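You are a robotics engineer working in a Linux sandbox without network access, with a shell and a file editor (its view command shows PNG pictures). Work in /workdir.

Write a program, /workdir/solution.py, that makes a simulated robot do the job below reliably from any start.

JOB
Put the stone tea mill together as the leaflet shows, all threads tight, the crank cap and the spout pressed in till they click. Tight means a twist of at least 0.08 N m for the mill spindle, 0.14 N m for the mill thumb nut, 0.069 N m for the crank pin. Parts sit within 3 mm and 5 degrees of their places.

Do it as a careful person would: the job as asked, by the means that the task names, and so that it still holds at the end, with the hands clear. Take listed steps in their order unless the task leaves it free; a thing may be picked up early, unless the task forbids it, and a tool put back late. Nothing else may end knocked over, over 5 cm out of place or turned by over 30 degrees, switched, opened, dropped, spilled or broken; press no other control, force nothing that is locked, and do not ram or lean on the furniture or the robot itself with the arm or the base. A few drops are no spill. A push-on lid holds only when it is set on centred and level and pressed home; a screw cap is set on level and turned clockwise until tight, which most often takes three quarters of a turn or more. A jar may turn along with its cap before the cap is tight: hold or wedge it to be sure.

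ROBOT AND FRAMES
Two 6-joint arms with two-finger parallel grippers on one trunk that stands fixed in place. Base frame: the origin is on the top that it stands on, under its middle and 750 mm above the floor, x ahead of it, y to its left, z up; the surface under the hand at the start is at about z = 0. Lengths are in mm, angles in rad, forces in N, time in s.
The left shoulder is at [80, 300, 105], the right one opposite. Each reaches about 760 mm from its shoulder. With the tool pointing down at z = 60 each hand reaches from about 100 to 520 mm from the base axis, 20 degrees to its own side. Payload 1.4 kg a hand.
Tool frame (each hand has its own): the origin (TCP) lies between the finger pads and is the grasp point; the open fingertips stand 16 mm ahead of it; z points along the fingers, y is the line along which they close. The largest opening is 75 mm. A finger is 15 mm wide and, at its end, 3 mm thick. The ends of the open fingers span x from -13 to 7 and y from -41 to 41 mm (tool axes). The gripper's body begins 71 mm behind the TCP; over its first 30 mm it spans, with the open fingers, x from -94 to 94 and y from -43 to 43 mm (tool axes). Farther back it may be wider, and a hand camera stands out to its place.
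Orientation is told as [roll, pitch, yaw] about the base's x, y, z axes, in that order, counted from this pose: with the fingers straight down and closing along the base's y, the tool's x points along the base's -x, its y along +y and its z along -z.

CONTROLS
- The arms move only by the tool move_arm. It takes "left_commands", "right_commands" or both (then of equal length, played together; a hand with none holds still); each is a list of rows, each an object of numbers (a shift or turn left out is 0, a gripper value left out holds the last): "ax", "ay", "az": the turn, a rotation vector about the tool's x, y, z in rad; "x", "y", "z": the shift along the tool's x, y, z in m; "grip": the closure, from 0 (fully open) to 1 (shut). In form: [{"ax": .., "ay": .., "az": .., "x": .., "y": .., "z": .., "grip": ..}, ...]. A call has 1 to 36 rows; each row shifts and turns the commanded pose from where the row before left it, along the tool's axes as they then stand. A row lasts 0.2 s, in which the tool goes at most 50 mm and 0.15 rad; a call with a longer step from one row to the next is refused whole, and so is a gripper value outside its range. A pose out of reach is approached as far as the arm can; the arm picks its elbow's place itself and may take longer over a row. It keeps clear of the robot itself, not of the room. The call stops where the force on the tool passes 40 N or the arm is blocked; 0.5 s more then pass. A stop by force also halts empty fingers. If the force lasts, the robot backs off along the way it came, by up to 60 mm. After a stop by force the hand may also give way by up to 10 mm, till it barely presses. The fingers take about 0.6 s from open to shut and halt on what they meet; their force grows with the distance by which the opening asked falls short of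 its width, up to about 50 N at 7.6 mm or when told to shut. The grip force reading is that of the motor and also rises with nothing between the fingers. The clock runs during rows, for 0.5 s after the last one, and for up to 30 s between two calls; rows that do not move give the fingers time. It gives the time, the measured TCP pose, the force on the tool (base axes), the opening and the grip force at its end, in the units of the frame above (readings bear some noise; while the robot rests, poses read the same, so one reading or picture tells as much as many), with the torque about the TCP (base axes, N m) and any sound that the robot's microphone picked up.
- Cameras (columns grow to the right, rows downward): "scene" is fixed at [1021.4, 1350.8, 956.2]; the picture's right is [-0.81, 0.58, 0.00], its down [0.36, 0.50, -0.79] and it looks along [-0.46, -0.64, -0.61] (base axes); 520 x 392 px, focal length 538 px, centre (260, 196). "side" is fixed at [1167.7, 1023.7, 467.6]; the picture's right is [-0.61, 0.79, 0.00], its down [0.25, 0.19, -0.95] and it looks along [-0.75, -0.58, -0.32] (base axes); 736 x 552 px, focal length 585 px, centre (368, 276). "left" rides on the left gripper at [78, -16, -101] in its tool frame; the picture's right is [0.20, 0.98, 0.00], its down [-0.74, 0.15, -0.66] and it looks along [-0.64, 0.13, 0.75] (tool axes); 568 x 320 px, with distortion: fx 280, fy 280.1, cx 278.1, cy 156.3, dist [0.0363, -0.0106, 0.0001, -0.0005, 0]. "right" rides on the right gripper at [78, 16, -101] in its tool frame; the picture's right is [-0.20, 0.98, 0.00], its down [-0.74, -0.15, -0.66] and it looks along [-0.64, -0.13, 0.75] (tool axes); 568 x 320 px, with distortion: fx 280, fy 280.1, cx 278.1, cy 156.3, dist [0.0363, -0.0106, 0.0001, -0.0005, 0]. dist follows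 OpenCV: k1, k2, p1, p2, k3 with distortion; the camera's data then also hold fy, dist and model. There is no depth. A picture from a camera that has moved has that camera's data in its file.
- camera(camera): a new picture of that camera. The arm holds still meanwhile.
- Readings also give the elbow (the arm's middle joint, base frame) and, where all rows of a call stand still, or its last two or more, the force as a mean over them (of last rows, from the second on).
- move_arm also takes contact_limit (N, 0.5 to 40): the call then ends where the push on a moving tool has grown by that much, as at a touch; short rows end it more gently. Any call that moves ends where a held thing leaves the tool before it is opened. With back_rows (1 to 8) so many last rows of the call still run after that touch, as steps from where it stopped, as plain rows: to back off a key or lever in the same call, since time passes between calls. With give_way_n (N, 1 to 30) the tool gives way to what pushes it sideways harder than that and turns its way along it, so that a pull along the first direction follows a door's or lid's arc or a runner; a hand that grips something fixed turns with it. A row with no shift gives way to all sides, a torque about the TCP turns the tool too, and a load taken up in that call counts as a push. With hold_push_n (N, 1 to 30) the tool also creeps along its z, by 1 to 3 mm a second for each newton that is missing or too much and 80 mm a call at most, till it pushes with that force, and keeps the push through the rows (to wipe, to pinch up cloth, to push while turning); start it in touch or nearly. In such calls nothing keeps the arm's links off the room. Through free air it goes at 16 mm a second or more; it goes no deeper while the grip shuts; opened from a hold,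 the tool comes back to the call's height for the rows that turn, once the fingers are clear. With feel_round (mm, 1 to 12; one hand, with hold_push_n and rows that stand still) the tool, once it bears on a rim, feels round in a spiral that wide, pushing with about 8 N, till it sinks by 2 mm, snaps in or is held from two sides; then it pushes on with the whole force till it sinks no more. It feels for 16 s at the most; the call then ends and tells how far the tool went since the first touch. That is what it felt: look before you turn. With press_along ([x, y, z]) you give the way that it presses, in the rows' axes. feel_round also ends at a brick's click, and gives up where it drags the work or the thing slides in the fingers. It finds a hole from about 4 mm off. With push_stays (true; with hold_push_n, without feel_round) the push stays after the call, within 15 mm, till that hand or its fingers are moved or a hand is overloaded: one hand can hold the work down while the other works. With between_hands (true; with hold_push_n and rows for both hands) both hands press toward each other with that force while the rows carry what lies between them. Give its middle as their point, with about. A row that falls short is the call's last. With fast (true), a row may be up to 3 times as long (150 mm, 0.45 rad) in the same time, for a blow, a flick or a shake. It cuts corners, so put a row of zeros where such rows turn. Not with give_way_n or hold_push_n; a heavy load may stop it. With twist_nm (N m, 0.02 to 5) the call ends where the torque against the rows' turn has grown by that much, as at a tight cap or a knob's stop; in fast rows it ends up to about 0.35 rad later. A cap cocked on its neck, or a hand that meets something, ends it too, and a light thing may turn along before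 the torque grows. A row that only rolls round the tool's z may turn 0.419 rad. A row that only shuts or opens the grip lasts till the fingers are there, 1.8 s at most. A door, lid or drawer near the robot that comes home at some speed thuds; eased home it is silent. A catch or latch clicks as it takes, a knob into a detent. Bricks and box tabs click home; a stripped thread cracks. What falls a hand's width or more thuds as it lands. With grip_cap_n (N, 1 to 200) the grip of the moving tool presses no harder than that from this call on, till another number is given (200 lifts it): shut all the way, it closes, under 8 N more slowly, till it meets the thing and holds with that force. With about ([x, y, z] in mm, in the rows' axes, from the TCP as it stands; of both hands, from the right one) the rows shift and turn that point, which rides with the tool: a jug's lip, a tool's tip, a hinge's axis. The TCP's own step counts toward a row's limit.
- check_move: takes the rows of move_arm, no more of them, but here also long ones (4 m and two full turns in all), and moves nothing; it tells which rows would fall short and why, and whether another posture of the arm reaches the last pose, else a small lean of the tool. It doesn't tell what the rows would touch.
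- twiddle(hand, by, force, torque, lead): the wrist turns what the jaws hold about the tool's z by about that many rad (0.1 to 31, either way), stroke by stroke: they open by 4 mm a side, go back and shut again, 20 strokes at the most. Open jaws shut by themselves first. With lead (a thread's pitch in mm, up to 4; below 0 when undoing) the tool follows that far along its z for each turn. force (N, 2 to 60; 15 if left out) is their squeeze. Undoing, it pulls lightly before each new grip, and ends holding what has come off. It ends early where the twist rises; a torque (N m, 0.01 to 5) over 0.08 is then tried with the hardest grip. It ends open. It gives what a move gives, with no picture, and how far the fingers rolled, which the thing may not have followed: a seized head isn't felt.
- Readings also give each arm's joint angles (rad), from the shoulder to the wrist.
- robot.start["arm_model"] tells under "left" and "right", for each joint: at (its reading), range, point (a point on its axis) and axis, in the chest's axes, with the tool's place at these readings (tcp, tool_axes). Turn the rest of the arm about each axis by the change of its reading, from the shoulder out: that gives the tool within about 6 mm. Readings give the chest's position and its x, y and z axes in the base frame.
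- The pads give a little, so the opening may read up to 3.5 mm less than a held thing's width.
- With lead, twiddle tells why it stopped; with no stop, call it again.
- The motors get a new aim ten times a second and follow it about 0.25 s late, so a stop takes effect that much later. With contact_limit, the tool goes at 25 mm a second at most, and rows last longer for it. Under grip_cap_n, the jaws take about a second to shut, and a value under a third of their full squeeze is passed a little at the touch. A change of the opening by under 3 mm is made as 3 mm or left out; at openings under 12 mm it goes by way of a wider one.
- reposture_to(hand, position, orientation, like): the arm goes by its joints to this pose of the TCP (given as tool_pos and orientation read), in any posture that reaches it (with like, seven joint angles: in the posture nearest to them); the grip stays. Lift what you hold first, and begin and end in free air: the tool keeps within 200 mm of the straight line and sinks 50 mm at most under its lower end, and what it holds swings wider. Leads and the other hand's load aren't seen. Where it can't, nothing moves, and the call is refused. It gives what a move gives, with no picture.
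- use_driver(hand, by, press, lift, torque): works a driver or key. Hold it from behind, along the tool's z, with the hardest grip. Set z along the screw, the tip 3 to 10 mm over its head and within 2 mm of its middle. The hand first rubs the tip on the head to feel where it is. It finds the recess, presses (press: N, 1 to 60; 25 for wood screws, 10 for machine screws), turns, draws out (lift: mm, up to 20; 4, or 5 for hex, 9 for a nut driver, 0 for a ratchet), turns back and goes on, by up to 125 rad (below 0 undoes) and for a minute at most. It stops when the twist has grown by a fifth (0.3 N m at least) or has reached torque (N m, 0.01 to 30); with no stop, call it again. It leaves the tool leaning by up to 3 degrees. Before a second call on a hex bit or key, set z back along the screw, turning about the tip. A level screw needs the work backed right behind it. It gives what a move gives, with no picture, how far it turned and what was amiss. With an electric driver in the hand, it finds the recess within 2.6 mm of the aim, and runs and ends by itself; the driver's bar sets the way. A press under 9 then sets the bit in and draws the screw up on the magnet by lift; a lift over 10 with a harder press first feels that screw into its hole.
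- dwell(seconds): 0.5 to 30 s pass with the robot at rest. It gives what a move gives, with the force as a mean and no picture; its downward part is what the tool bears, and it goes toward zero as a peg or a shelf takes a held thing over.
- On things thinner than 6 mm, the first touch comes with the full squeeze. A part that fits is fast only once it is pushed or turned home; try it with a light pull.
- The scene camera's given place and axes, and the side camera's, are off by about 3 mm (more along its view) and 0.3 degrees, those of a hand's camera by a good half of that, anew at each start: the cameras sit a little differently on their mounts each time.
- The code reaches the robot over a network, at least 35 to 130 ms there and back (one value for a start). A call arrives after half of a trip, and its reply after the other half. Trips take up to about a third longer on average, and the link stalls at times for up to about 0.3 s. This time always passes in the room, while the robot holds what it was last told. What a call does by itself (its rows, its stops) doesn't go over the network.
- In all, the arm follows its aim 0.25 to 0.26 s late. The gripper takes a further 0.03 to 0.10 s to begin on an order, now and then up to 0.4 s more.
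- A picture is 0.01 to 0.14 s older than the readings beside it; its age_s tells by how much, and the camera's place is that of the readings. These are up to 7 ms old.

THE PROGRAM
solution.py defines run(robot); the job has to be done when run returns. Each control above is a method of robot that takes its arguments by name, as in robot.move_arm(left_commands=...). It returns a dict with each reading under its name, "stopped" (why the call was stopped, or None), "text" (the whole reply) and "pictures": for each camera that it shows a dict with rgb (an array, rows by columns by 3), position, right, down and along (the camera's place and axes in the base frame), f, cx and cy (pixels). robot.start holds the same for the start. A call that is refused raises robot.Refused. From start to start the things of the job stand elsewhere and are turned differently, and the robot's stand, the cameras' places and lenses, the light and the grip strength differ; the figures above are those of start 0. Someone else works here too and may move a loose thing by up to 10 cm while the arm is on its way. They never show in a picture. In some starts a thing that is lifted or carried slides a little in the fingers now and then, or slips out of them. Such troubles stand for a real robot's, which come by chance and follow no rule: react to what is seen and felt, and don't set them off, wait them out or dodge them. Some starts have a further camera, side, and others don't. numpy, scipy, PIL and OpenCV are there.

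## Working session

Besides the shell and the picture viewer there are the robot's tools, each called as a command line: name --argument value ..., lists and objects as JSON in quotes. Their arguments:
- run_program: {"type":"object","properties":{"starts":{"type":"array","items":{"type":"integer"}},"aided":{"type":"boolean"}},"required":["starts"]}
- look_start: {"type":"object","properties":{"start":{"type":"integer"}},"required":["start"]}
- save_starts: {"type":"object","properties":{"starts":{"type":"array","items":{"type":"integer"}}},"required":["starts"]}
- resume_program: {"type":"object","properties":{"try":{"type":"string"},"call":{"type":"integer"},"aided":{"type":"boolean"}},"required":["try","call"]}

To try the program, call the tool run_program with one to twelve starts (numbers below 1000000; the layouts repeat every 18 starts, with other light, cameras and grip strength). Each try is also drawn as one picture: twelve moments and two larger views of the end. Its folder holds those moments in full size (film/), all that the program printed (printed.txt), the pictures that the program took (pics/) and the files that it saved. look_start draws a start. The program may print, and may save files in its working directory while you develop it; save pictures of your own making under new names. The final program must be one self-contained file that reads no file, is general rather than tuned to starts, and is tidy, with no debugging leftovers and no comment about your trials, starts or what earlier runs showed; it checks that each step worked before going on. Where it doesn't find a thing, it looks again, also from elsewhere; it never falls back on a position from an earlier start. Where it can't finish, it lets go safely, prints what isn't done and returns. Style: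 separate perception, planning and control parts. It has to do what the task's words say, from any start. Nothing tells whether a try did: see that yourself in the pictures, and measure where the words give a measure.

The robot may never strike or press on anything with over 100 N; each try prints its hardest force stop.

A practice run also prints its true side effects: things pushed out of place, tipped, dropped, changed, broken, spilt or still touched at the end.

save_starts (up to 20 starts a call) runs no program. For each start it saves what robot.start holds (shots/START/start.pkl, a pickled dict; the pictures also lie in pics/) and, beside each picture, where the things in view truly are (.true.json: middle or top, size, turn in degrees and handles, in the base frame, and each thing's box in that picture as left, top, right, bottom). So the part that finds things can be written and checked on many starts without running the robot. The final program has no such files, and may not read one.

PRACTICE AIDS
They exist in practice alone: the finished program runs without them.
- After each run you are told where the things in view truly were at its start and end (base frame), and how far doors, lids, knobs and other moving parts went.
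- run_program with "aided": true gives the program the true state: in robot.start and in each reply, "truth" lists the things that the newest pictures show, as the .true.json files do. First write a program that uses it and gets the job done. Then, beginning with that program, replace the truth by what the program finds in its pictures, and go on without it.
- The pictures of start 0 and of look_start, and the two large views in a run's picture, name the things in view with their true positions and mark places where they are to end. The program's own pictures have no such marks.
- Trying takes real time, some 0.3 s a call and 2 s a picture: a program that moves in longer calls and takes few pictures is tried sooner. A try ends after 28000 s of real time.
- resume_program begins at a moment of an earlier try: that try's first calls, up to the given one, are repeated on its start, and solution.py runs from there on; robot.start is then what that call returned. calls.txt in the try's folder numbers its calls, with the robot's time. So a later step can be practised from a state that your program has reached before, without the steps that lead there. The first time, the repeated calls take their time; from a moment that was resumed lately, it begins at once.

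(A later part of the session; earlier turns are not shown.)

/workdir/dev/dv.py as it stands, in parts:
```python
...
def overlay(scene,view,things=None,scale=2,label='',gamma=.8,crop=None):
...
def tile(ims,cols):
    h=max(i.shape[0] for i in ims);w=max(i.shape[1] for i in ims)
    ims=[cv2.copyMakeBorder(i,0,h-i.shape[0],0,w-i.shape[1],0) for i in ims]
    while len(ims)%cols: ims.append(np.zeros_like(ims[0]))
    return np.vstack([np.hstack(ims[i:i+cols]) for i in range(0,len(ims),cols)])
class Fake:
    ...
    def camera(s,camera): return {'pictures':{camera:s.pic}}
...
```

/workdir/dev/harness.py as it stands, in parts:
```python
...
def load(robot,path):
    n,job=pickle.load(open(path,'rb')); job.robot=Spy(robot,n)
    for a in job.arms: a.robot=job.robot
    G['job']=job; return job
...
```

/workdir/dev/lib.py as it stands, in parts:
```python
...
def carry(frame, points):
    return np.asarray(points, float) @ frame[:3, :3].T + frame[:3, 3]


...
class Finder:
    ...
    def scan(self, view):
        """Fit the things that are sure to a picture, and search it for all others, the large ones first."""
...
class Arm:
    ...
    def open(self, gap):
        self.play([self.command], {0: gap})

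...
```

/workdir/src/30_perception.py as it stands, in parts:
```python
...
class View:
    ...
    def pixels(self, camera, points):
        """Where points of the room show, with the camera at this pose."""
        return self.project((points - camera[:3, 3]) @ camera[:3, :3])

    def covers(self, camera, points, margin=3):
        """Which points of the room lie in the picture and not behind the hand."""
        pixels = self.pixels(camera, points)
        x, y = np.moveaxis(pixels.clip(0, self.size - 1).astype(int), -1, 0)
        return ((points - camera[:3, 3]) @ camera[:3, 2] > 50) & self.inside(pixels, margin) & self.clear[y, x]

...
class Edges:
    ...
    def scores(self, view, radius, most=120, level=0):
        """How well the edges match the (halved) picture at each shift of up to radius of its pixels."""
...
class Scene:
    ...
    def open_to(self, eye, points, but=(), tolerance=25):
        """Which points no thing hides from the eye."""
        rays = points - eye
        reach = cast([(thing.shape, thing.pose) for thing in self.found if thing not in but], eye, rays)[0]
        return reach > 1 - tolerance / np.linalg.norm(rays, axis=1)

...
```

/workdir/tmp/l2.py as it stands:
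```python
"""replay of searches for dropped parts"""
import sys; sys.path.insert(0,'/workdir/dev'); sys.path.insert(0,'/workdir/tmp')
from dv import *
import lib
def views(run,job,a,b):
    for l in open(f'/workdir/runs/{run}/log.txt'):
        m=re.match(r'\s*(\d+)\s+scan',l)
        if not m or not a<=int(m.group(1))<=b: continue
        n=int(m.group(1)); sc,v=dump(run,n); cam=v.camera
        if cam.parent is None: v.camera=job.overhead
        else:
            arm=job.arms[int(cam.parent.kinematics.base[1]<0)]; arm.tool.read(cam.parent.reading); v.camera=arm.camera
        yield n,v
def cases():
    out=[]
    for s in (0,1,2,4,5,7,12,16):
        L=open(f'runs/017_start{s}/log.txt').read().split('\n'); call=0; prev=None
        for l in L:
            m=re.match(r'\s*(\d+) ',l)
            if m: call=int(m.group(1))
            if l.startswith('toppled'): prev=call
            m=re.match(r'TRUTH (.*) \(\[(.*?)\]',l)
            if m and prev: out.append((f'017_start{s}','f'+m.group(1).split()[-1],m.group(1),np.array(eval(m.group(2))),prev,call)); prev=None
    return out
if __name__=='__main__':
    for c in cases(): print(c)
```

```bash
cd /workdir && sleep 120; cat tmp/l3_first.txt; ls -la tmp/l3_*; python3 - <<'P'
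import pickle,numpy as np
R=pickle.load(open('tmp/l3_fall.pkl','rb'))
best={}
for r in R:
    k=(r['run'],r['n'],r['name'],bool(r['true']),bool(r['fallen']))
    if k not in best or r['fit']>best[k]['fit']: best[k]=r
for t in (True,False):
  print('TRUE' if t else 'FALSE')
  for k,r in sorted(best.items(),key=lambda x:(x[0][2],x[0][0],x[0][1])):
    if k[3]==t and r['fit']>.47: print(r['run'][9:],r['n'],r['name'].split()[-1],'l' if r['fallen'] else 'u','fit%.2f out%.2f hold%.2f sh%.2f n%d col%.2f sc%.2f near%.2f clar%.2f'%tuple(r[x] for x in 'fit outline hold share pts col scale near clar'.split()))
P
```

```text
-rw-r--r-- 1 agent agent 193204 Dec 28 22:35 tmp/l3_fall.pkl
-rw-r--r-- 1 agent agent      0 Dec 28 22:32 tmp/l3_first.txt
TRUE
7 294 spout u fit0.54 out0.73 hold0.54 sh0.65 n78 col0.54 sc0.48 near1.00 clar0.98
7 294 spout l fit0.81 out0.81 hold0.59 sh0.82 n65 col0.96 sc0.48 near1.00 clar0.98
0 374 sleeve l fit0.49 out0.45 hold0.53 sh0.67 n45 col0.37 sc0.67 near1.00 clar0.76
0 377 sleeve u fit0.73 out0.34 hold0.64 sh0.78 n40 col0.81 sc0.30 near1.00 clar0.77
2 126 sleeve l fit0.53 out0.64 hold0.44 sh0.78 n51 col0.32 sc0.57 near0.99 clar0.86
2 149 sleeve u fit0.50 out0.37 hold0.46 sh0.61 n44 col0.52 sc0.45 near0.99 clar0.68
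2 290 hopper l fit0.88 out0.63 hold0.77 sh0.90 n98 col0.89 sc0.57 near1.00 clar0.84
2 293 hopper l fit0.65 out0.53 hold0.51 sh0.68 n136 col0.83 sc0.68 near1.00 clar0.71
2 296 hopper l fit0.64 out0.55 hold0.50 sh0.66 n136 col0.87 sc0.68 near1.00 clar0.74
2 302 hopper l fit0.54 out0.59 hold0.78 sh0.86 n70 col0.20 sc0.35 near1.00 clar0.86
2 330 hopper l fit0.76 out0.57 hold0.64 sh0.76 n136 col0.91 sc0.66 near1.00 clar0.81
2 335 hopper l fit0.73 out0.58 hold0.76 sh0.84 n75 col0.65 sc0.49 near1.00 clar0.87
5 52 hopper l fit0.94 out0.51 hold0.90 sh0.95 n42 col0.87 sc0.67 near1.00 clar0.62
5 60 hopper l fit0.75 out0.61 hold0.62 sh0.76 n123 col0.93 sc0.60 near1.00 clar0.74
5 63 hopper l fit0.91 out0.55 hold0.88 sh0.95 n130 col0.88 sc0.63 near1.00 clar0.75
5 77 hopper l fit0.80 out0.51 hold0.44 sh0.80 n101 col0.94 sc0.48 near1.00 clar0.71
5 80 hopper l fit0.71 out0.64 hold0.62 sh0.73 n110 col0.95 sc0.54 near1.00 clar0.77
16 74 cap u fit0.71 out0.86 hold0.88 sh0.97 n29 col0.36 sc0.56 near1.00 clar0.99
16 74 cap l fit0.77 out0.92 hold0.75 sh0.93 n29 col0.60 sc0.57 near1.00 clar0.98
16 77 cap u fit0.61 out0.89 hold0.56 sh0.68 n37 col0.62 sc0.66 near1.00 clar0.99
16 77 cap l fit0.69 out0.75 hold0.56 sh0.78 n36 col0.66 sc0.67 near1.00 clar0.99
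4 339 cap l fit0.81 out0.71 hold0.64 sh0.86 n29 col0.72 sc0.29 near0.99 clar0.93
4 354 cap l fit0.72 out0.65 hold0.68 sh0.86 n29 col0.56 sc0.55 near0.99 clar0.84
4 377 cap u fit0.50 out0.74 hold0.52 sh0.61 n28 col0.52 sc0.51 near0.99 clar0.93
4 377 cap l fit0.73 out0.75 hold0.59 sh0.81 n26 col0.66 sc0.51 near0.99 clar0.93
4 393 cap l fit0.70 out0.63 hold0.58 sh0.75 n32 col0.79 sc0.69 near0.99 clar0.91
0 308 grip l fit0.94 out0.31 hold0.89 sh0.96 n51 col0.87 sc0.69 near1.00 clar0.52
0 320 grip u fit0.52 out0.30 hold0.43 sh0.57 n40 col0.63 sc0.31 near1.00 clar0.66
0 320 grip l fit0.84 out0.37 hold0.73 sh0.82 n28 col0.82 sc0.31 near1.00 clar0.69
0 323 grip l fit0.89 out0.38 hold0.78 sh0.88 n43 col0.93 sc0.58 near1.00 clar0.57
7 54 grip l fit0.50 out0.38 hold0.51 sh0.77 n57 col0.25 sc0.56 near1.00 clar0.52
7 60 grip l fit0.49 out0.46 hold0.32 sh0.60 n48 col0.63 sc0.49 near1.00 clar0.75
7 63 grip l fit0.58 out0.50 hold0.52 sh0.69 n42 col0.49 sc0.41 near1.00 clar0.91
4 66 pin l fit0.77 out0.75 hold0.40 sh0.80 n44 col0.91 sc0.30 near0.95 clar0.99
4 92 pin l fit0.58 out0.53 hold0.49 sh0.60 n52 col0.92 sc0.53 near0.95 clar0.82
4 95 pin l fit0.72 out0.65 hold0.54 sh0.73 n44 col0.95 sc0.55 near0.94 clar0.97
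1 58 spindle l fit0.61 out0.74 hold0.44 sh0.63 n46 col0.90 sc0.63 near0.99 clar0.96
1 61 spindle l fit0.50 out0.62 hold0.44 sh0.52 n50 col0.89 sc0.60 near0.99 clar0.94
1 70 spindle l fit0.59 out0.68 hold0.41 sh0.60 n42 col0.97 sc0.40 near0.99 clar0.91
1 84 spindle l fit0.48 out0.80 hold0.42 sh0.54 n39 col0.95 sc0.44 near0.99 clar0.98
4 607 spindle l fit0.50 out0.58 hold0.44 sh0.61 n49 col0.73 sc0.48 near1.00 clar0.90
5 128 spindle l fit0.52 out0.66 hold0.47 sh0.51 n45 col0.93 sc0.55 near0.99 clar0.91
16 143 nut l fit0.53 out0.43 hold0.44 sh0.51 n35 col0.91 sc0.67 near1.00 clar0.84
16 146 nut l fit0.62 out0.48 hold0.52 sh0.68 n28 col0.76 sc0.43 near1.00 clar0.84
FALSE
7 294 spout l fit0.59 out0.70 hold0.42 sh0.71 n68 col0.51 sc0.50 near0.95 clar0.70
0 368 sleeve u fit0.48 out0.59 hold0.17 sh0.58 n31 col0.66 sc0.48 near0.79 clar0.79
0 368 sleeve l fit0.52 out0.62 hold0.21 sh0.57 n35 col0.52 sc0.48 near0.79 clar0.78
0 371 sleeve u fit0.49 out0.33 hold0.54 sh0.57 n54 col0.58 sc0.67 near0.76 clar0.54
0 377 sleeve u fit0.62 out0.33 hold0.49 sh0.68 n37 col0.66 sc0.32 near0.98 clar0.88
0 377 sleeve l fit0.61 out0.58 hold0.52 sh0.82 n28 col0.40 sc0.32 near0.74 clar0.85
2 135 sleeve u fit0.56 out0.33 hold0.49 sh0.62 n40 col0.62 sc0.34 near0.91 clar0.69
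2 135 sleeve l fit0.49 out0.59 hold0.42 sh0.78 n40 col0.42 sc0.31 near0.99 clar0.88
2 299 sleeve u fit0.59 out0.38 hold0.46 sh0.72 n32 col0.50 sc0.27 near1.00 clar0.86
2 302 sleeve u fit0.55 out0.41 hold0.46 sh0.65 n40 col0.67 sc0.33 near1.00 clar0.85
2 305 sleeve u fit0.53 out0.25 hold0.47 sh0.62 n42 col0.52 sc0.39 near1.00 clar0.59
2 122 hopper u fit0.63 out0.68 hold0.63 sh0.76 n85 col0.50 sc0.44 near1.00 clar0.88
2 135 hopper u fit0.54 out0.68 hold0.68 sh0.82 n79 col0.26 sc0.39 near1.00 clar0.85
2 153 hopper u fit0.65 out0.91 hold0.99 sh1.00 n102 col0.24 sc0.62 near1.00 clar0.93
2 302 hopper l fit0.61 out0.37 hold0.41 sh0.70 n71 col0.63 sc0.39 near0.91 clar0.80
4 327 cap l fit0.47 out0.44 hold0.11 sh0.57 n21 col0.56 sc0.55 near0.32 clar0.69
4 351 cap u fit0.47 out0.21 hold0.36 sh0.52 n33 col0.75 sc0.69 near0.18 clar0.66
4 363 cap l fit0.52 out0.51 hold0.26 sh0.62 n24 col0.63 sc0.45 near0.64 clar0.79
4 374 cap u fit0.52 out0.32 hold0.26 sh0.48 n21 col0.81 sc0.58 near0.39 clar0.56
4 377 cap u fit0.60 out0.24 hold0.25 sh0.61 n28 col0.94 sc0.50 near0.90 clar0.43
4 390 cap u fit0.59 out0.42 hold0.38 sh0.63 n19 col0.80 sc0.57 near0.71 clar0.57
4 604 cap u fit0.47 out0.29 hold0.41 sh0.50 n30 col0.84 sc0.31 near1.00 clar0.59
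4 607 cap u fit0.54 out0.29 hold0.35 sh0.62 n29 col0.77 sc0.48 near1.00 clar0.60
4 610 cap u fit0.53 out0.23 hold0.25 sh0.44 n27 col0.84 sc0.57 near1.00 clar0.37
4 618 cap u fit0.51 out0.36 hold0.33 sh0.51 n35 col0.81 sc0.24 near1.00 clar0.80
4 627 cap u fit0.49 out0.37 hold0.33 sh0.50 n28 col0.60 sc0.32 near1.00 clar0.92
4 630 cap u fit0.50 out0.16 hold0.38 sh0.53 n32 col0.82 sc0.66 near1.00 clar0.43
4 633 cap u fit0.47 out0.21 hold0.30 sh0.48 n29 col0.73 sc0.52 near1.00 clar0.43
4 636 cap u fit0.61 out0.78 hold0.71 sh0.83 n29 col0.35 sc0.28 near1.00 clar0.92
4 641 cap u fit0.57 out0.33 hold0.40 sh0.62 n16 col0.75 sc0.43 near1.00 clar0.48
4 644 cap u fit0.77 out0.39 hold0.68 sh0.83 n29 col0.93 sc0.42 near1.00 clar0.59
4 647 cap u fit0.68 out0.26 hold0.47 sh0.62 n16 col0.95 sc0.62 near1.00 clar0.35
4 650 cap u fit0.65 out0.39 hold0.49 sh0.68 n25 col0.79 sc0.51 near1.00 clar0.39
4 653 cap u fit0.50 out0.75 hold0.24 sh0.57 n28 col0.62 sc0.54 near1.00 clar0.94
4 330 pin u fit0.51 out0.45 hold0.42 sh0.53 n72 col0.80 sc0.60 near1.00 clar0.71
4 342 pin u fit0.51 out0.60 hold0.49 sh0.60 n48 col0.71 sc0.39 near1.00 clar0.76
4 360 pin u fit0.53 out0.47 hold0.36 sh0.57 n61 col0.63 sc0.48 near1.00 clar0.68
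4 393 pin u fit0.56 out0.15 hold0.43 sh0.65 n17 col0.83 sc0.73 near1.00 clar0.27
1 64 spindle u fit0.60 out0.60 hold0.31 sh0.67 n33 col0.62 sc0.53 near0.76 clar0.65
1 70 spindle u fit0.60 out0.46 hold0.48 sh0.63 n43 col0.86 sc0.41 near0.62 clar0.85
1 79 spindle u fit0.58 out0.56 hold0.43 sh0.58 n38 col0.86 sc0.53 near0.23 clar0.84
4 607 spindle u fit0.49 out0.37 hold0.12 sh0.54 n46 col0.81 sc0.46 near0.99 clar0.46
4 610 spindle l fit0.51 out0.54 hold0.35 sh0.49 n51 col0.90 sc0.61 near0.59 clar0.79
4 615 spindle u fit0.58 out0.65 hold0.41 sh0.78 n40 col0.43 sc0.69 near0.78 clar0.71
4 615 spindle l fit0.57 out0.50 hold0.37 sh0.58 n36 col0.92 sc0.60 near0.23 clar0.74
4 618 spindle u fit0.49 out0.44 hold0.49 sh0.57 n37 col0.52 sc0.28 near0.99 clar0.88
4 618 spindle l fit0.70 out0.67 hold0.59 sh0.73 n37 col0.87 sc0.30 near0.63 clar0.97
4 621 spindle l fit0.55 out0.43 hold0.31 sh0.52 n31 col0.90 sc0.59 near0.39 clar0.91
4 636 spindle u fit0.56 out0.32 hold0.34 sh0.57 n37 col0.96 sc0.50 near0.68 clar0.43
5 136 spindle u fit0.51 out0.58 hold0.45 sh0.74 n53 col0.29 sc0.66 near0.71 clar0.66
5 139 spindle u fit0.61 out0.50 hold0.60 sh0.73 n37 col0.62 sc0.28 near0.91 clar0.81
0 46 nut u fit0.48 out0.42 hold0.40 sh0.50 n28 col0.68 sc0.52 near0.28 clar0.66
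0 49 nut l fit0.63 out0.59 hold0.50 sh0.68 n19 col0.74 sc0.55 near0.89 clar0.67
0 52 nut l fit0.62 out0.57 hold0.52 sh0.77 n22 col0.58 sc0.32 near0.88 clar0.88
0 67 nut l fit0.50 out0.33 hold0.11 sh0.67 n30 col0.39 sc0.65 near0.52 clar0.43
0 78 nut u fit0.48 out0.60 hold0.52 sh0.64 n28 col0.45 sc0.50 near0.90 clar0.71
0 92 nut u fit0.48 out0.26 hold0.31 sh0.65 n31 col0.45 sc0.64 near1.00 clar0.40
0 95 nut l fit0.52 out0.55 hold0.35 sh0.55 n20 col0.56 sc0.55 near0.95 clar0.83
0 308 nut u fit0.48 out0.37 hold0.28 sh0.54 n26 col0.55 sc0.33 near1.00 clar0.90
0 311 nut u fit0.47 out0.24 hold0.25 sh0.48 n27 col0.59 sc0.41 near1.00 clar0.66
0 314 nut u fit0.56 out0.34 hold0.40 sh0.64 n22 col0.64 sc0.38 near1.00 clar0.76
0 317 nut u fit0.49 out0.32 hold0.50 sh0.59 n22 col0.53 sc0.37 near1.00 clar0.60
0 323 nut u fit0.55 out0.53 hold0.38 sh0.58 n31 col0.82 sc0.58 near1.00 clar0.75
0 365 nut u fit0.52 out0.32 hold0.52 sh0.60 n30 col0.61 sc0.44 near1.00 clar0.63
0 368 nut u fit0.56 out0.39 hold0.56 sh0.67 n18 col0.57 sc0.48 near1.00 clar0.42
0 380 nut u fit0.48 out0.44 hold0.33 sh0.50 n20 col0.47 sc0.38 near1.00 clar0.77
16 137 nut l fit0.56 out0.55 hold0.34 sh0.56 n41 col0.74 sc0.66 near0.99 clar0.76
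2 135 sieve u fit0.81 out0.79 hold0.74 sh0.88 n41 col0.71 sc0.32 near1.00 clar0.99
2 138 sieve u fit0.91 out0.96 hold0.93 sh0.97 n88 col0.78 sc0.71 near1.00 clar0.99
```

```bash
cd /workdir && cat > tmp/l4.py <<'P'
import sys; sys.path.insert(0,'/workdir/dev'); sys.path.insert(0,'/workdir/tmp')
from dv import *
import l2
ims=[]
for run,state,name,c,a,b in l2.cases():
    job=pickle.load(open(f'runs/{run}/{state}.state','rb'))[1]
    for t in job.scene.things.values(): t.anchor=None
    th=job.scene[name]; th.anchor=c; got=[]
    for n,v in l2.views(run,job,a,b):
        C=v.camera.pose; d=np.linalg.norm(C[:3,3]-c)
        if not v.covers(C,c[None],15)[0] or not job.scene.open_to(C[:3,3],c[None],[th])[0] or d>620: continue
        st=job.scene.state; job.finder.scan(v); u=v.pixels(v.camera.pose,c); r=max(24,1.3*th.size*v.focal[0]/d)
        ok=th.trust and np.linalg.norm((carry(th.pose,th.middle)-c)[:2])<18
        im=overlay(job.scene,v,[th] if ok else [job.mill],120/r,f'{run[9:]}/{n} {name.split()[-1]} {job.finder.scores.get(th,0)*ok:.2f}',crop=list(np.r_[np.maximum(u-r,0),u+r])); got.append((d,im)); th.trust=0
    ims+=[im for d,im in sorted(got,key=lambda g:g[0])[:2]]
cv2.imwrite('tmp/a.png',tile(ims,7))
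P
OMP_NUM_THREADS=1 python3 tmp/l4.py; cat tmp/l3_first.txt; ls tmp/l3_*
```

```text
tmp/l3_fall.pkl
tmp/l3_first.txt
```

View /workdir/tmp/a.png

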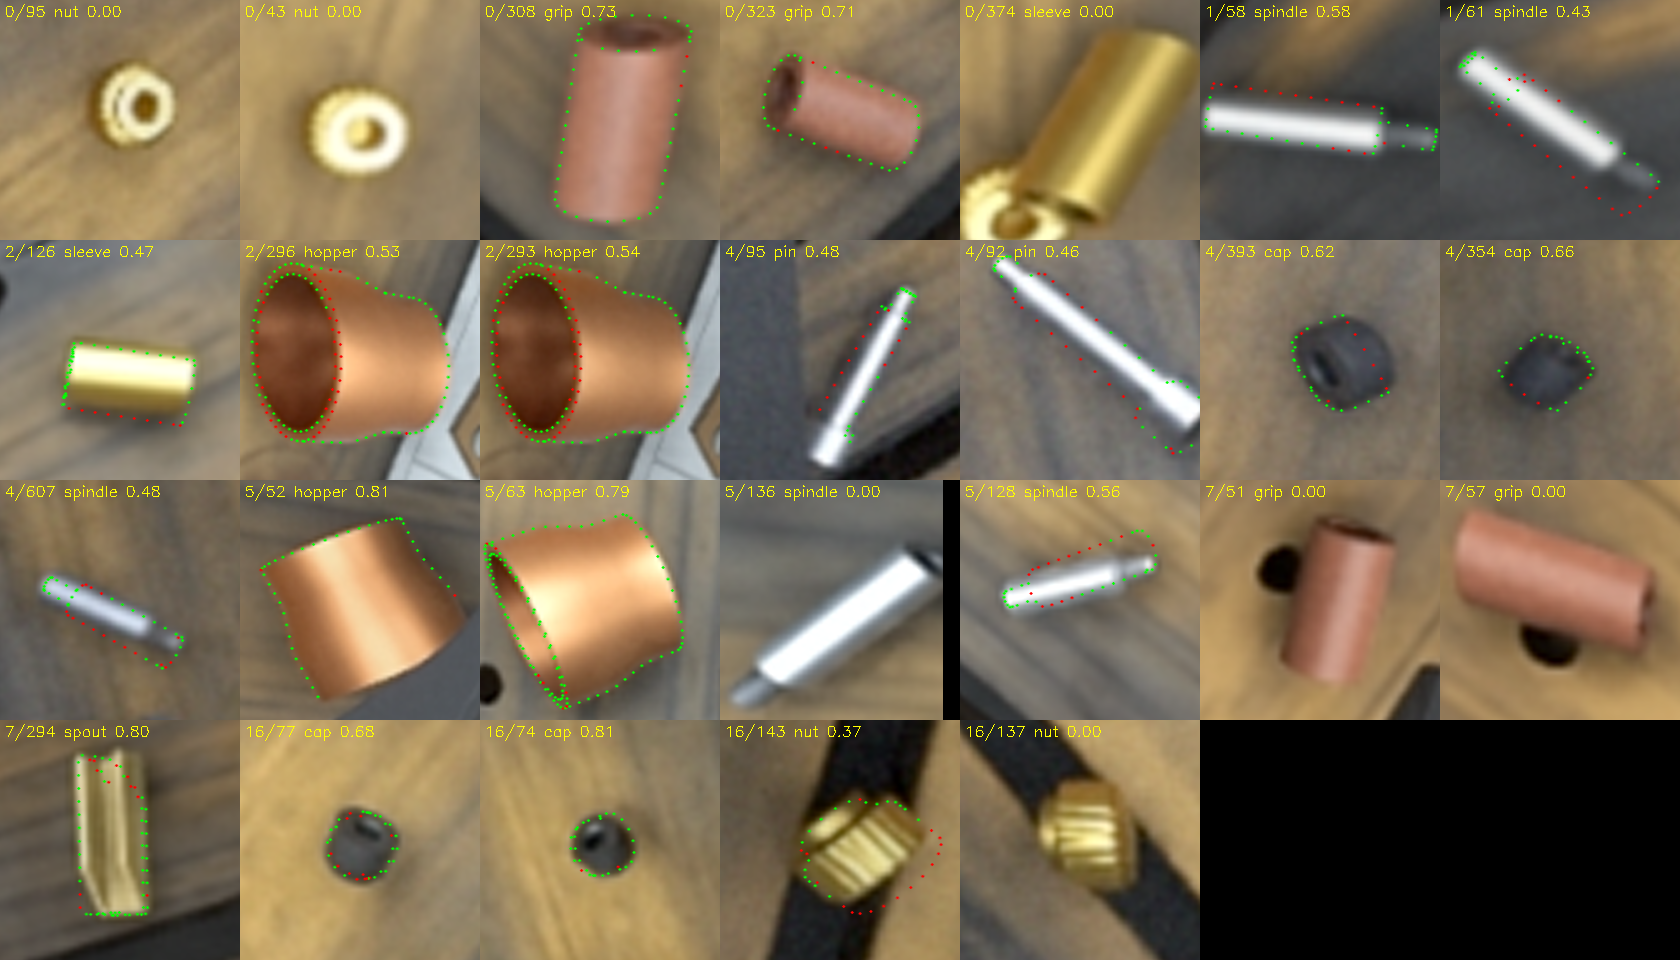

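```bash
cd /workdir && while [ ! -f tmp/l3_first.pkl ] && pgrep -f "l3.py first" >/dev/null; do sleep 5; done; cat tmp/l3_first.txt; python3 - <<'P'
import pickle,numpy as np
R=pickle.load(open('tmp/l3_first.pkl','rb'))
best={}
for r in R:
    k=(r['run'],r['n'],r['name'],r['true'])
    if k not in best or r['fit']>best[k]['fit']: best[k]=r
names=sorted({k[2] for k in best})
for nm in names:
  for t in (True,False,None):
    L=[r for k,r in best.items() if k[2]==nm and k[3]==t and r['fit']>=.5]
    if not L: continue
    print('%-16s %-5s n%-3d'%(nm,t,len(L)),' '.join('%s[%s]'%(x,' '.join('%.2f'%v for v in np.percentile([r[x] for r in L],(0,10,50,90,100)))) for x in 'fit outline hold col'.split()))
print()
for k,r in sorted(best.items(),key=lambda x:(x[0][2],x[0][0],x[0][1])):
    if k[3] is False and r['fit']>.62 or k[3] and r['fit']>.6 and r['hold']<.4: print(k[3],r['run'][9:],r['n'],r['name'].split()[-1],'fit%.2f out%.2f hold%.2f sh%.2f n%d col%.2f sc%.2f clar%.2f'%tuple(r[x] for x in 'fit outline hold share pts col scale clar'.split()))
P
```

```text
bamboo spout     True  n36  fit[0.53 0.61 0.74 0.92 0.96] outline[0.51 0.67 0.73 0.81 0.86] hold[0.47 0.55 0.67 0.80 0.92] col[0.54 0.63 0.84 0.94 0.96]
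bamboo spout     False n31  fit[0.50 0.52 0.58 0.81 0.91] outline[0.45 0.62 0.69 0.78 0.84] hold[0.20 0.34 0.43 0.65 0.82] col[0.30 0.51 0.82 0.94 0.96]
copper hopper    True  n49  fit[0.51 0.55 0.70 0.89 0.97] outline[0.42 0.64 0.81 0.96 0.99] hold[0.57 0.62 0.96 0.99 0.99] col[0.13 0.21 0.49 0.74 0.93]
hopper lid       True  n44  fit[0.71 0.74 0.81 0.92 0.96] outline[0.78 0.82 0.91 0.94 0.96] hold[0.64 0.66 0.74 0.89 0.95] col[0.70 0.81 0.91 0.96 0.98]
leaflet          True  n14  fit[0.76 0.88 0.97 0.99 0.99] outline[0.68 0.71 0.83 0.91 0.94] hold[0.55 0.60 0.86 0.96 0.98] col[0.67 0.78 0.88 0.93 0.95]
leaflet          False n20  fit[0.51 0.53 0.70 0.93 0.99] outline[0.54 0.57 0.71 0.89 0.94] hold[-0.00 -0.00 0.30 0.45 0.72] col[0.06 0.16 0.84 0.93 0.94]
mill base        True  n19  fit[0.82 0.88 0.93 0.95 0.99] outline[0.54 0.57 0.68 0.73 0.74] hold[0.76 0.86 0.91 0.94 0.98] col[0.15 0.72 0.86 0.94 0.95]
mill base        False n15  fit[0.55 0.61 0.68 0.75 0.77] outline[0.46 0.48 0.57 0.62 0.67] hold[0.16 0.21 0.28 0.45 0.53] col[0.18 0.21 0.36 0.71 0.82]
other paper cup  True  n45  fit[0.61 0.85 0.95 0.99 1.00] outline[0.57 0.72 0.94 0.98 0.99] hold[0.50 0.81 0.93 0.96 0.99] col[0.56 0.78 0.89 0.96 0.98]
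other paper cup  None  n13  fit[0.51 0.57 0.84 0.93 0.95] outline[0.40 0.54 0.74 0.91 0.95] hold[0.34 0.39 0.72 0.92 0.95] col[0.53 0.67 0.91 0.95 0.99]
paper cup        True  n37  fit[0.50 0.80 0.96 0.99 1.00] outline[0.55 0.69 0.94 0.98 0.99] hold[0.36 0.72 0.93 0.96 0.99] col[0.56 0.78 0.88 0.96 0.98]
paper cup        None  n9   fit[0.51 0.61 0.83 0.93 0.95] outline[0.54 0.55 0.71 0.86 0.87] hold[0.34 0.40 0.65 0.91 0.93] col[0.66 0.80 0.92 0.96 0.99]
peg board        True  n19  fit[0.67 0.89 0.92 0.94 0.95] outline[0.51 0.57 0.78 0.91 0.92] hold[0.55 0.92 0.96 0.97 0.98] col[0.74 0.80 0.90 0.94 0.96]
peg board        False n20  fit[0.50 0.61 0.68 0.72 0.74] outline[0.56 0.68 0.82 0.92 0.96] hold[0.51 0.76 0.89 0.96 0.98] col[0.33 0.76 0.90 0.94 0.96]
powder bowl      True  n39  fit[0.51 0.60 0.79 0.92 0.94] outline[0.55 0.78 0.84 0.94 0.98] hold[0.42 0.53 0.72 0.87 0.99] col[0.56 0.81 0.91 0.96 0.99]
powder bowl      False n19  fit[0.50 0.52 0.56 0.61 0.67] outline[0.41 0.48 0.62 0.74 0.78] hold[0.41 0.45 0.54 0.61 0.63] col[0.59 0.66 0.74 0.86 0.97]
powder sieve     True  n40  fit[0.54 0.62 0.83 0.96 0.98] outline[0.70 0.81 0.89 0.97 0.97] hold[0.52 0.53 0.79 0.96 0.98] col[0.59 0.78 0.91 0.96 0.99]
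powder sieve     False n32  fit[0.50 0.52 0.62 0.78 0.88] outline[0.31 0.41 0.80 0.92 0.93] hold[0.38 0.40 0.60 0.75 0.95] col[0.32 0.63 0.79 0.88 0.97]
runner stone     True  n47  fit[0.56 0.73 0.82 0.92 0.97] outline[0.62 0.73 0.82 0.88 0.92] hold[0.00 0.00 0.00 0.00 0.00] col[0.63 0.72 0.84 0.93 0.97]
runner stone     False n45  fit[0.51 0.52 0.59 0.64 0.67] outline[0.53 0.63 0.72 0.85 0.92] hold[0.00 0.00 0.00 0.00 0.00] col[0.65 0.73 0.87 0.95 0.98]

False 51 9 spout fit0.67 out0.73 hold0.41 sh0.69 n120 col0.89 sc0.74 clar0.97
False 52 9 spout fit0.91 out0.84 hold0.82 sh0.93 n97 col0.94 sc0.60 clar0.98
False 53 9 spout fit0.91 out0.78 hold0.79 sh0.94 n110 col0.96 sc0.66 clar0.96
False 54 9 spout fit0.83 out0.80 hold0.56 sh0.83 n71 col0.93 sc0.61 clar0.97
False 55 12 spout fit0.77 out0.72 hold0.63 sh0.80 n111 col0.91 sc0.66 clar0.96
False 56 3 spout fit0.66 out0.69 hold0.49 sh0.76 n45 col0.58 sc0.30 clar0.91
False 56 30 spout fit0.68 out0.67 hold0.61 sh0.78 n73 col0.68 sc0.40 clar0.83
False 59 3 spout fit0.81 out0.68 hold0.65 sh0.80 n75 col0.95 sc0.41 clar0.96
False 0 9 spout fit0.79 out0.80 hold0.52 sh0.80 n74 col0.90 sc0.61 clar0.98
False 2 3 spout fit0.70 out0.71 hold0.63 sh0.72 n71 col0.94 sc0.41 clar0.98
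False 2 6 spout fit0.74 out0.74 hold0.65 sh0.79 n96 col0.84 sc0.61 clar0.98
False 5 3 spout fit0.79 out0.68 hold0.65 sh0.81 n80 col0.91 sc0.42 clar0.98
False 48 3 leaflet fit0.69 out0.63 hold0.26 sh0.70 n43 col0.92 sc0.31 clar0.95
False 49 18 leaflet fit0.79 out0.75 hold-0.00 sh0.50 n2 col0.28 sc0.28 clar0.86
False 50 3 leaflet fit0.99 out0.75 hold-0.00 sh1.00 n28 col0.81 sc0.37 clar1.00
False 51 3 leaflet fit0.91 out0.76 hold0.14 sh0.91 n23 col0.94 sc0.34 clar1.00
False 52 3 leaflet fit0.66 out0.73 hold0.44 sh0.70 n63 col0.47 sc0.48 clar0.86
False 52 23 leaflet fit0.71 out0.71 hold0.42 sh0.72 n32 col0.87 sc0.36 clar0.90
False 56 3 leaflet fit0.72 out0.75 hold0.32 sh0.68 n40 col0.88 sc0.36 clar0.97
False 57 3 leaflet fit0.69 out0.68 hold0.30 sh0.69 n45 col0.90 sc0.32 clar0.91
False 59 3 leaflet fit0.63 out0.62 hold0.29 sh0.64 n44 col0.88 sc0.34 clar0.91
False 0 3 leaflet fit0.66 out0.93 hold0.09 sh0.72 n18 col0.16 sc0.23 clar0.98
False 0 9 leaflet fit0.93 out0.94 hold0.00 sh0.97 n30 col0.46 sc0.51 clar0.96
False 1 3 leaflet fit0.72 out0.68 hold0.43 sh0.69 n45 col0.35 sc0.33 clar0.86
False 12 3 leaflet fit0.71 out0.69 hold0.48 sh0.75 n52 col0.91 sc0.37 clar0.91
False 16 3 leaflet fit0.85 out0.76 hold0.72 sh0.90 n48 col0.36 sc0.35 clar0.96
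False 2 17 leaflet fit0.68 out0.72 hold0.20 sh0.68 n47 col0.92 sc0.50 clar0.95
False 2 23 leaflet fit0.95 out0.88 hold0.00 sh0.96 n23 col0.87 sc0.46 clar1.00
False 48 3 base fit0.70 out0.60 hold0.53 sh0.79 n183 col0.21 sc0.37 clar0.92
False 50 3 base fit0.68 out0.57 hold0.42 sh0.76 n184 col0.18 sc0.37 clar0.94
False 51 3 base fit0.68 out0.57 hold0.40 sh0.73 n227 col0.36 sc0.47 clar0.91
False 52 23 base fit0.77 out0.64 hold0.45 sh0.80 n197 col0.76 sc0.49 clar0.91
False 53 3 base fit0.63 out0.46 hold0.23 sh0.67 n202 col0.41 sc0.40 clar0.88
False 56 3 base fit0.73 out0.56 hold0.45 sh0.76 n217 col0.63 sc0.43 clar0.96
False 57 3 base fit0.75 out0.60 hold0.42 sh0.81 n195 col0.34 sc0.39 clar0.95
False 58 3 base fit0.64 out0.57 hold0.21 sh0.65 n190 col0.57 sc0.39 clar0.95
False 59 3 base fit0.69 out0.51 hold0.24 sh0.72 n217 col0.59 sc0.40 clar0.92
False 12 18 base fit0.68 out0.67 hold0.25 sh0.68 n247 col0.82 sc0.57 clar0.92
False 2 26 base fit0.75 out0.47 hold0.21 sh0.78 n227 col0.60 sc0.76 clar0.93
False 4 3 base fit0.68 out0.57 hold0.26 sh0.75 n196 col0.24 sc0.40 clar0.94
False 7 3 base fit0.66 out0.61 hold0.37 sh0.75 n231 col0.21 sc0.47 clar0.95
False 48 6 board fit0.65 out0.81 hold0.94 sh0.98 n64 col0.93 sc0.64 clar0.99
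False 49 24 board fit0.67 out0.89 hold0.98 sh1.00 n62 col0.92 sc0.57 clar1.00
False 50 3 board fit0.71 out0.87 hold0.88 sh0.98 n48 col0.88 sc0.34 clar0.99
False 51 15 board fit0.64 out0.87 hold0.97 sh1.00 n48 col0.84 sc0.49 clar1.00
False 53 3 board fit0.69 out0.80 hold0.91 sh0.96 n48 col0.88 sc0.38 clar0.99
False 54 3 board fit0.71 out0.72 hold0.83 sh0.97 n40 col0.95 sc0.35 clar1.00
False 55 3 board fit0.65 out0.92 hold0.96 sh1.00 n59 col0.80 sc0.49 clar1.00
False 57 3 board fit0.66 out0.83 hold0.88 sh0.98 n52 col0.91 sc0.44 clar0.98
False 58 3 board fit0.70 out0.82 hold0.88 sh0.96 n47 col0.90 sc0.37 clar0.98
False 59 3 board fit0.71 out0.92 hold0.89 sh0.96 n52 col0.90 sc0.38 clar1.00
False 0 3 board fit0.71 out0.69 hold0.83 sh0.93 n45 col0.90 sc0.34 clar0.98
False 1 3 board fit0.69 out0.96 hold0.96 sh1.00 n52 col0.91 sc0.41 clar1.00
False 16 3 board fit0.68 out0.90 hold0.96 sh1.00 n53 col0.76 sc0.42 clar1.00
False 2 3 board fit0.71 out0.83 hold0.77 sh0.94 n52 col0.91 sc0.35 clar0.98
False 4 3 board fit0.74 out0.75 hold0.85 sh0.98 n44 col0.94 sc0.37 clar0.98
False 5 3 board fit0.73 out0.78 hold0.96 sh1.00 n43 col0.96 sc0.37 clar1.00
False 7 3 board fit0.68 out0.78 hold0.81 sh0.95 n43 col0.74 sc0.40 clar1.00
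False 5 9 bowl fit0.67 out0.70 hold0.61 sh0.73 n111 col0.78 sc0.66 clar0.96
False 50 3 sieve fit0.67 out0.81 hold0.69 sh0.80 n45 col0.74 sc0.34 clar0.96
False 51 3 sieve fit0.88 out0.91 hold0.95 sh0.98 n64 col0.74 sc0.56 clar1.00
False 53 3 sieve fit0.66 out0.78 hold0.69 sh0.82 n49 col0.84 sc0.35 clar0.95
False 54 3 sieve fit0.69 out0.82 hold0.73 sh0.78 n45 col0.80 sc0.32 clar0.98
False 55 3 sieve fit0.68 out0.80 hold0.79 sh0.86 n57 col0.60 sc0.42 clar0.96
False 57 3 sieve fit0.82 out0.89 hold0.83 sh0.90 n62 col0.77 sc0.48 clar0.99
False 58 3 sieve fit0.65 out0.54 hold0.59 sh0.72 n29 col0.71 sc0.24 clar0.85
False 58 9 sieve fit0.78 out0.93 hold0.72 sh0.79 n63 col0.88 sc0.56 clar0.99
False 59 3 sieve fit0.82 out0.86 hold0.73 sh0.84 n57 col0.97 sc0.37 clar0.98
False 1 3 sieve fit0.62 out0.87 hold0.68 sh0.72 n54 col0.73 sc0.37 clar0.97
False 16 3 sieve fit0.65 out0.82 hold0.61 sh0.75 n57 col0.65 sc0.40 clar0.97
False 2 3 sieve fit0.67 out0.50 hold0.63 sh0.66 n50 col0.85 sc0.34 clar0.92
False 2 14 sieve fit0.72 out0.93 hold0.67 sh0.75 n68 col0.89 sc0.60 clar0.98
False 4 3 sieve fit0.70 out0.80 hold0.66 sh0.72 n50 col0.85 sc0.35 clar0.97
False 5 3 sieve fit0.75 out0.82 hold0.75 sh0.83 n52 col0.71 sc0.35 clar0.97
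False 7 3 sieve fit0.63 out0.54 hold0.39 sh0.59 n29 col0.87 sc0.25 clar0.91
True 48 6 stone fit0.82 out0.75 hold0.00 sh0.78 n139 col0.78 sc0.43 clar0.93
True 48 11 stone fit0.79 out0.81 hold0.00 sh0.74 n155 col0.90 sc0.64 clar0.99
True 49 3 stone fit0.83 out0.72 hold0.00 sh0.90 n156 col0.85 sc0.44 clar0.97
True 49 9 stone fit0.88 out0.92 hold0.00 sh0.95 n184 col0.74 sc0.68 clar0.96
True 50 3 stone fit0.82 out0.80 hold0.00 sh0.88 n151 col0.89 sc0.43 clar0.98
False 50 3 stone fit0.63 out0.73 hold0.00 sh0.86 n154 col0.90 sc0.43 clar0.98
True 50 6 stone fit0.73 out0.83 hold0.00 sh0.79 n175 col0.77 sc0.48 clar0.96
True 50 15 stone fit0.79 out0.86 hold0.00 sh0.84 n188 col0.81 sc0.52 clar0.97
True 51 3 stone fit0.73 out0.62 hold0.00 sh0.70 n141 col0.69 sc0.43 clar0.94
True 51 12 stone fit0.97 out0.76 hold0.00 sh0.98 n178 col0.93 sc0.73 clar0.98
True 52 3 stone fit0.93 out0.86 hold0.00 sh0.91 n133 col0.96 sc0.40 clar0.99
True 52 12 stone fit0.95 out0.91 hold0.00 sh0.96 n182 col0.87 sc0.64 clar0.99
True 53 3 stone fit0.88 out0.84 hold0.00 sh0.88 n130 col0.91 sc0.39 clar0.98
True 53 17 stone fit0.92 out0.85 hold0.00 sh0.95 n177 col0.93 sc0.48 clar0.97
True 54 3 stone fit0.87 out0.82 hold0.00 sh0.88 n146 col0.82 sc0.43 clar0.99
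True 54 6 stone fit0.83 out0.85 hold0.00 sh0.91 n186 col0.83 sc0.51 clar0.99
True 55 3 stone fit0.85 out0.83 hold0.00 sh0.90 n148 col0.73 sc0.44 clar0.99
True 55 6 stone fit0.90 out0.79 hold0.00 sh0.91 n187 col0.77 sc0.66 clar0.99
True 56 3 stone fit0.72 out0.69 hold0.00 sh0.77 n128 col0.79 sc0.38 clar0.95
False 56 3 stone fit0.66 out0.59 hold0.00 sh0.78 n126 col0.73 sc0.38 clar0.95
False 56 6 stone fit0.65 out0.83 hold0.00 sh0.96 n179 col0.80 sc0.63 clar0.98
False 56 27 stone fit0.63 out0.84 hold0.00 sh0.96 n186 col0.77 sc0.70 clar0.98
True 56 27 stone fit0.89 out0.90 hold0.00 sh0.97 n178 col0.77 sc0.70 clar0.98
True 57 3 stone fit0.86 out0.68 hold0.00 sh0.84 n114 col0.88 sc0.35 clar0.94
True 57 6 stone fit0.79 out0.79 hold0.00 sh0.86 n188 col0.63 sc0.52 clar0.99
True 58 3 stone fit0.76 out0.84 hold0.00 sh0.86 n148 col0.66 sc0.44 clar0.96
True 58 6 stone fit0.82 out0.89 hold0.00 sh0.89 n168 col0.76 sc0.46 clar0.98
True 58 12 stone fit0.77 out0.85 hold0.00 sh0.88 n155 col0.78 sc0.50 clar0.96
True 59 3 stone fit0.82 out0.79 hold0.00 sh0.93 n153 col0.89 sc0.42 clar0.98
True 59 6 stone fit0.88 out0.89 hold0.00 sh0.89 n182 col0.91 sc0.52 clar0.99
True 0 3 stone fit0.81 out0.80 hold0.00 sh0.88 n140 col0.82 sc0.42 clar0.97
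True 0 6 stone fit0.73 out0.87 hold0.00 sh0.87 n187 col0.74 sc0.51 clar0.99
True 1 3 stone fit0.89 out0.86 hold0.00 sh0.91 n141 col0.96 sc0.40 clar0.99
True 1 6 stone fit0.74 out0.85 hold0.00 sh0.85 n178 col0.85 sc0.51 clar0.96
True 12 3 stone fit0.78 out0.62 hold0.00 sh0.65 n133 col0.87 sc0.41 clar0.95
True 12 12 stone fit0.80 out0.81 hold0.00 sh0.88 n182 col0.89 sc0.65 clar0.96
True 16 3 stone fit0.92 out0.81 hold0.00 sh0.90 n133 col0.85 sc0.40 clar0.98
False 16 3 stone fit0.64 out0.70 hold0.00 sh0.86 n132 col0.86 sc0.40 clar0.98
False 16 6 stone fit0.62 out0.86 hold0.00 sh0.95 n185 col0.95 sc0.63 clar0.99
False 16 19 stone fit0.66 out0.83 hold0.00 sh0.96 n186 col0.95 sc0.59 clar0.99
True 16 22 stone fit0.96 out0.86 hold0.00 sh0.97 n181 col0.97 sc0.59 clar0.98
True 2 3 stone fit0.83 out0.74 hold0.00 sh0.80 n141 col0.92 sc0.43 clar0.97
False 2 3 stone fit0.63 out0.62 hold0.00 sh0.78 n149 col0.93 sc0.43 clar0.96
True 2 6 stone fit0.78 out0.75 hold0.00 sh0.83 n168 col0.77 sc0.49 clar0.97
True 4 3 stone fit0.73 out0.81 hold0.00 sh0.87 n167 col0.92 sc0.46 clar0.96
True 4 6 stone fit0.77 out0.85 hold0.00 sh0.84 n169 col0.82 sc0.47 clar0.96
True 4 9 stone fit0.79 out0.78 hold0.00 sh0.80 n156 col0.89 sc0.48 clar0.94
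True 4 15 stone fit0.74 out0.88 hold0.00 sh0.83 n152 col0.84 sc0.44 clar0.96
True 4 18 stone fit0.74 out0.82 hold0.00 sh0.79 n150 col0.85 sc0.44 clar0.96
True 4 26 stone fit0.80 out0.74 hold0.00 sh0.74 n94 col0.67 sc0.27 clar0.94
True 4 31 stone fit0.79 out0.86 hold0.00 sh0.87 n152 col0.88 sc0.51 clar0.94
True 5 3 stone fit0.89 out0.80 hold0.00 sh0.91 n172 col0.87 sc0.47 clar0.99
False 5 3 stone fit0.63 out0.66 hold0.00 sh0.89 n176 col0.87 sc0.47 clar0.99
True 5 6 stone fit0.84 out0.85 hold0.00 sh0.91 n181 col0.82 sc0.50 clar0.99
True 7 3 stone fit0.93 out0.87 hold0.00 sh0.97 n186 col0.81 sc0.57 clar0.99
False 7 3 stone fit0.67 out0.75 hold0.00 sh0.94 n189 col0.81 sc0.57 clar0.99
```

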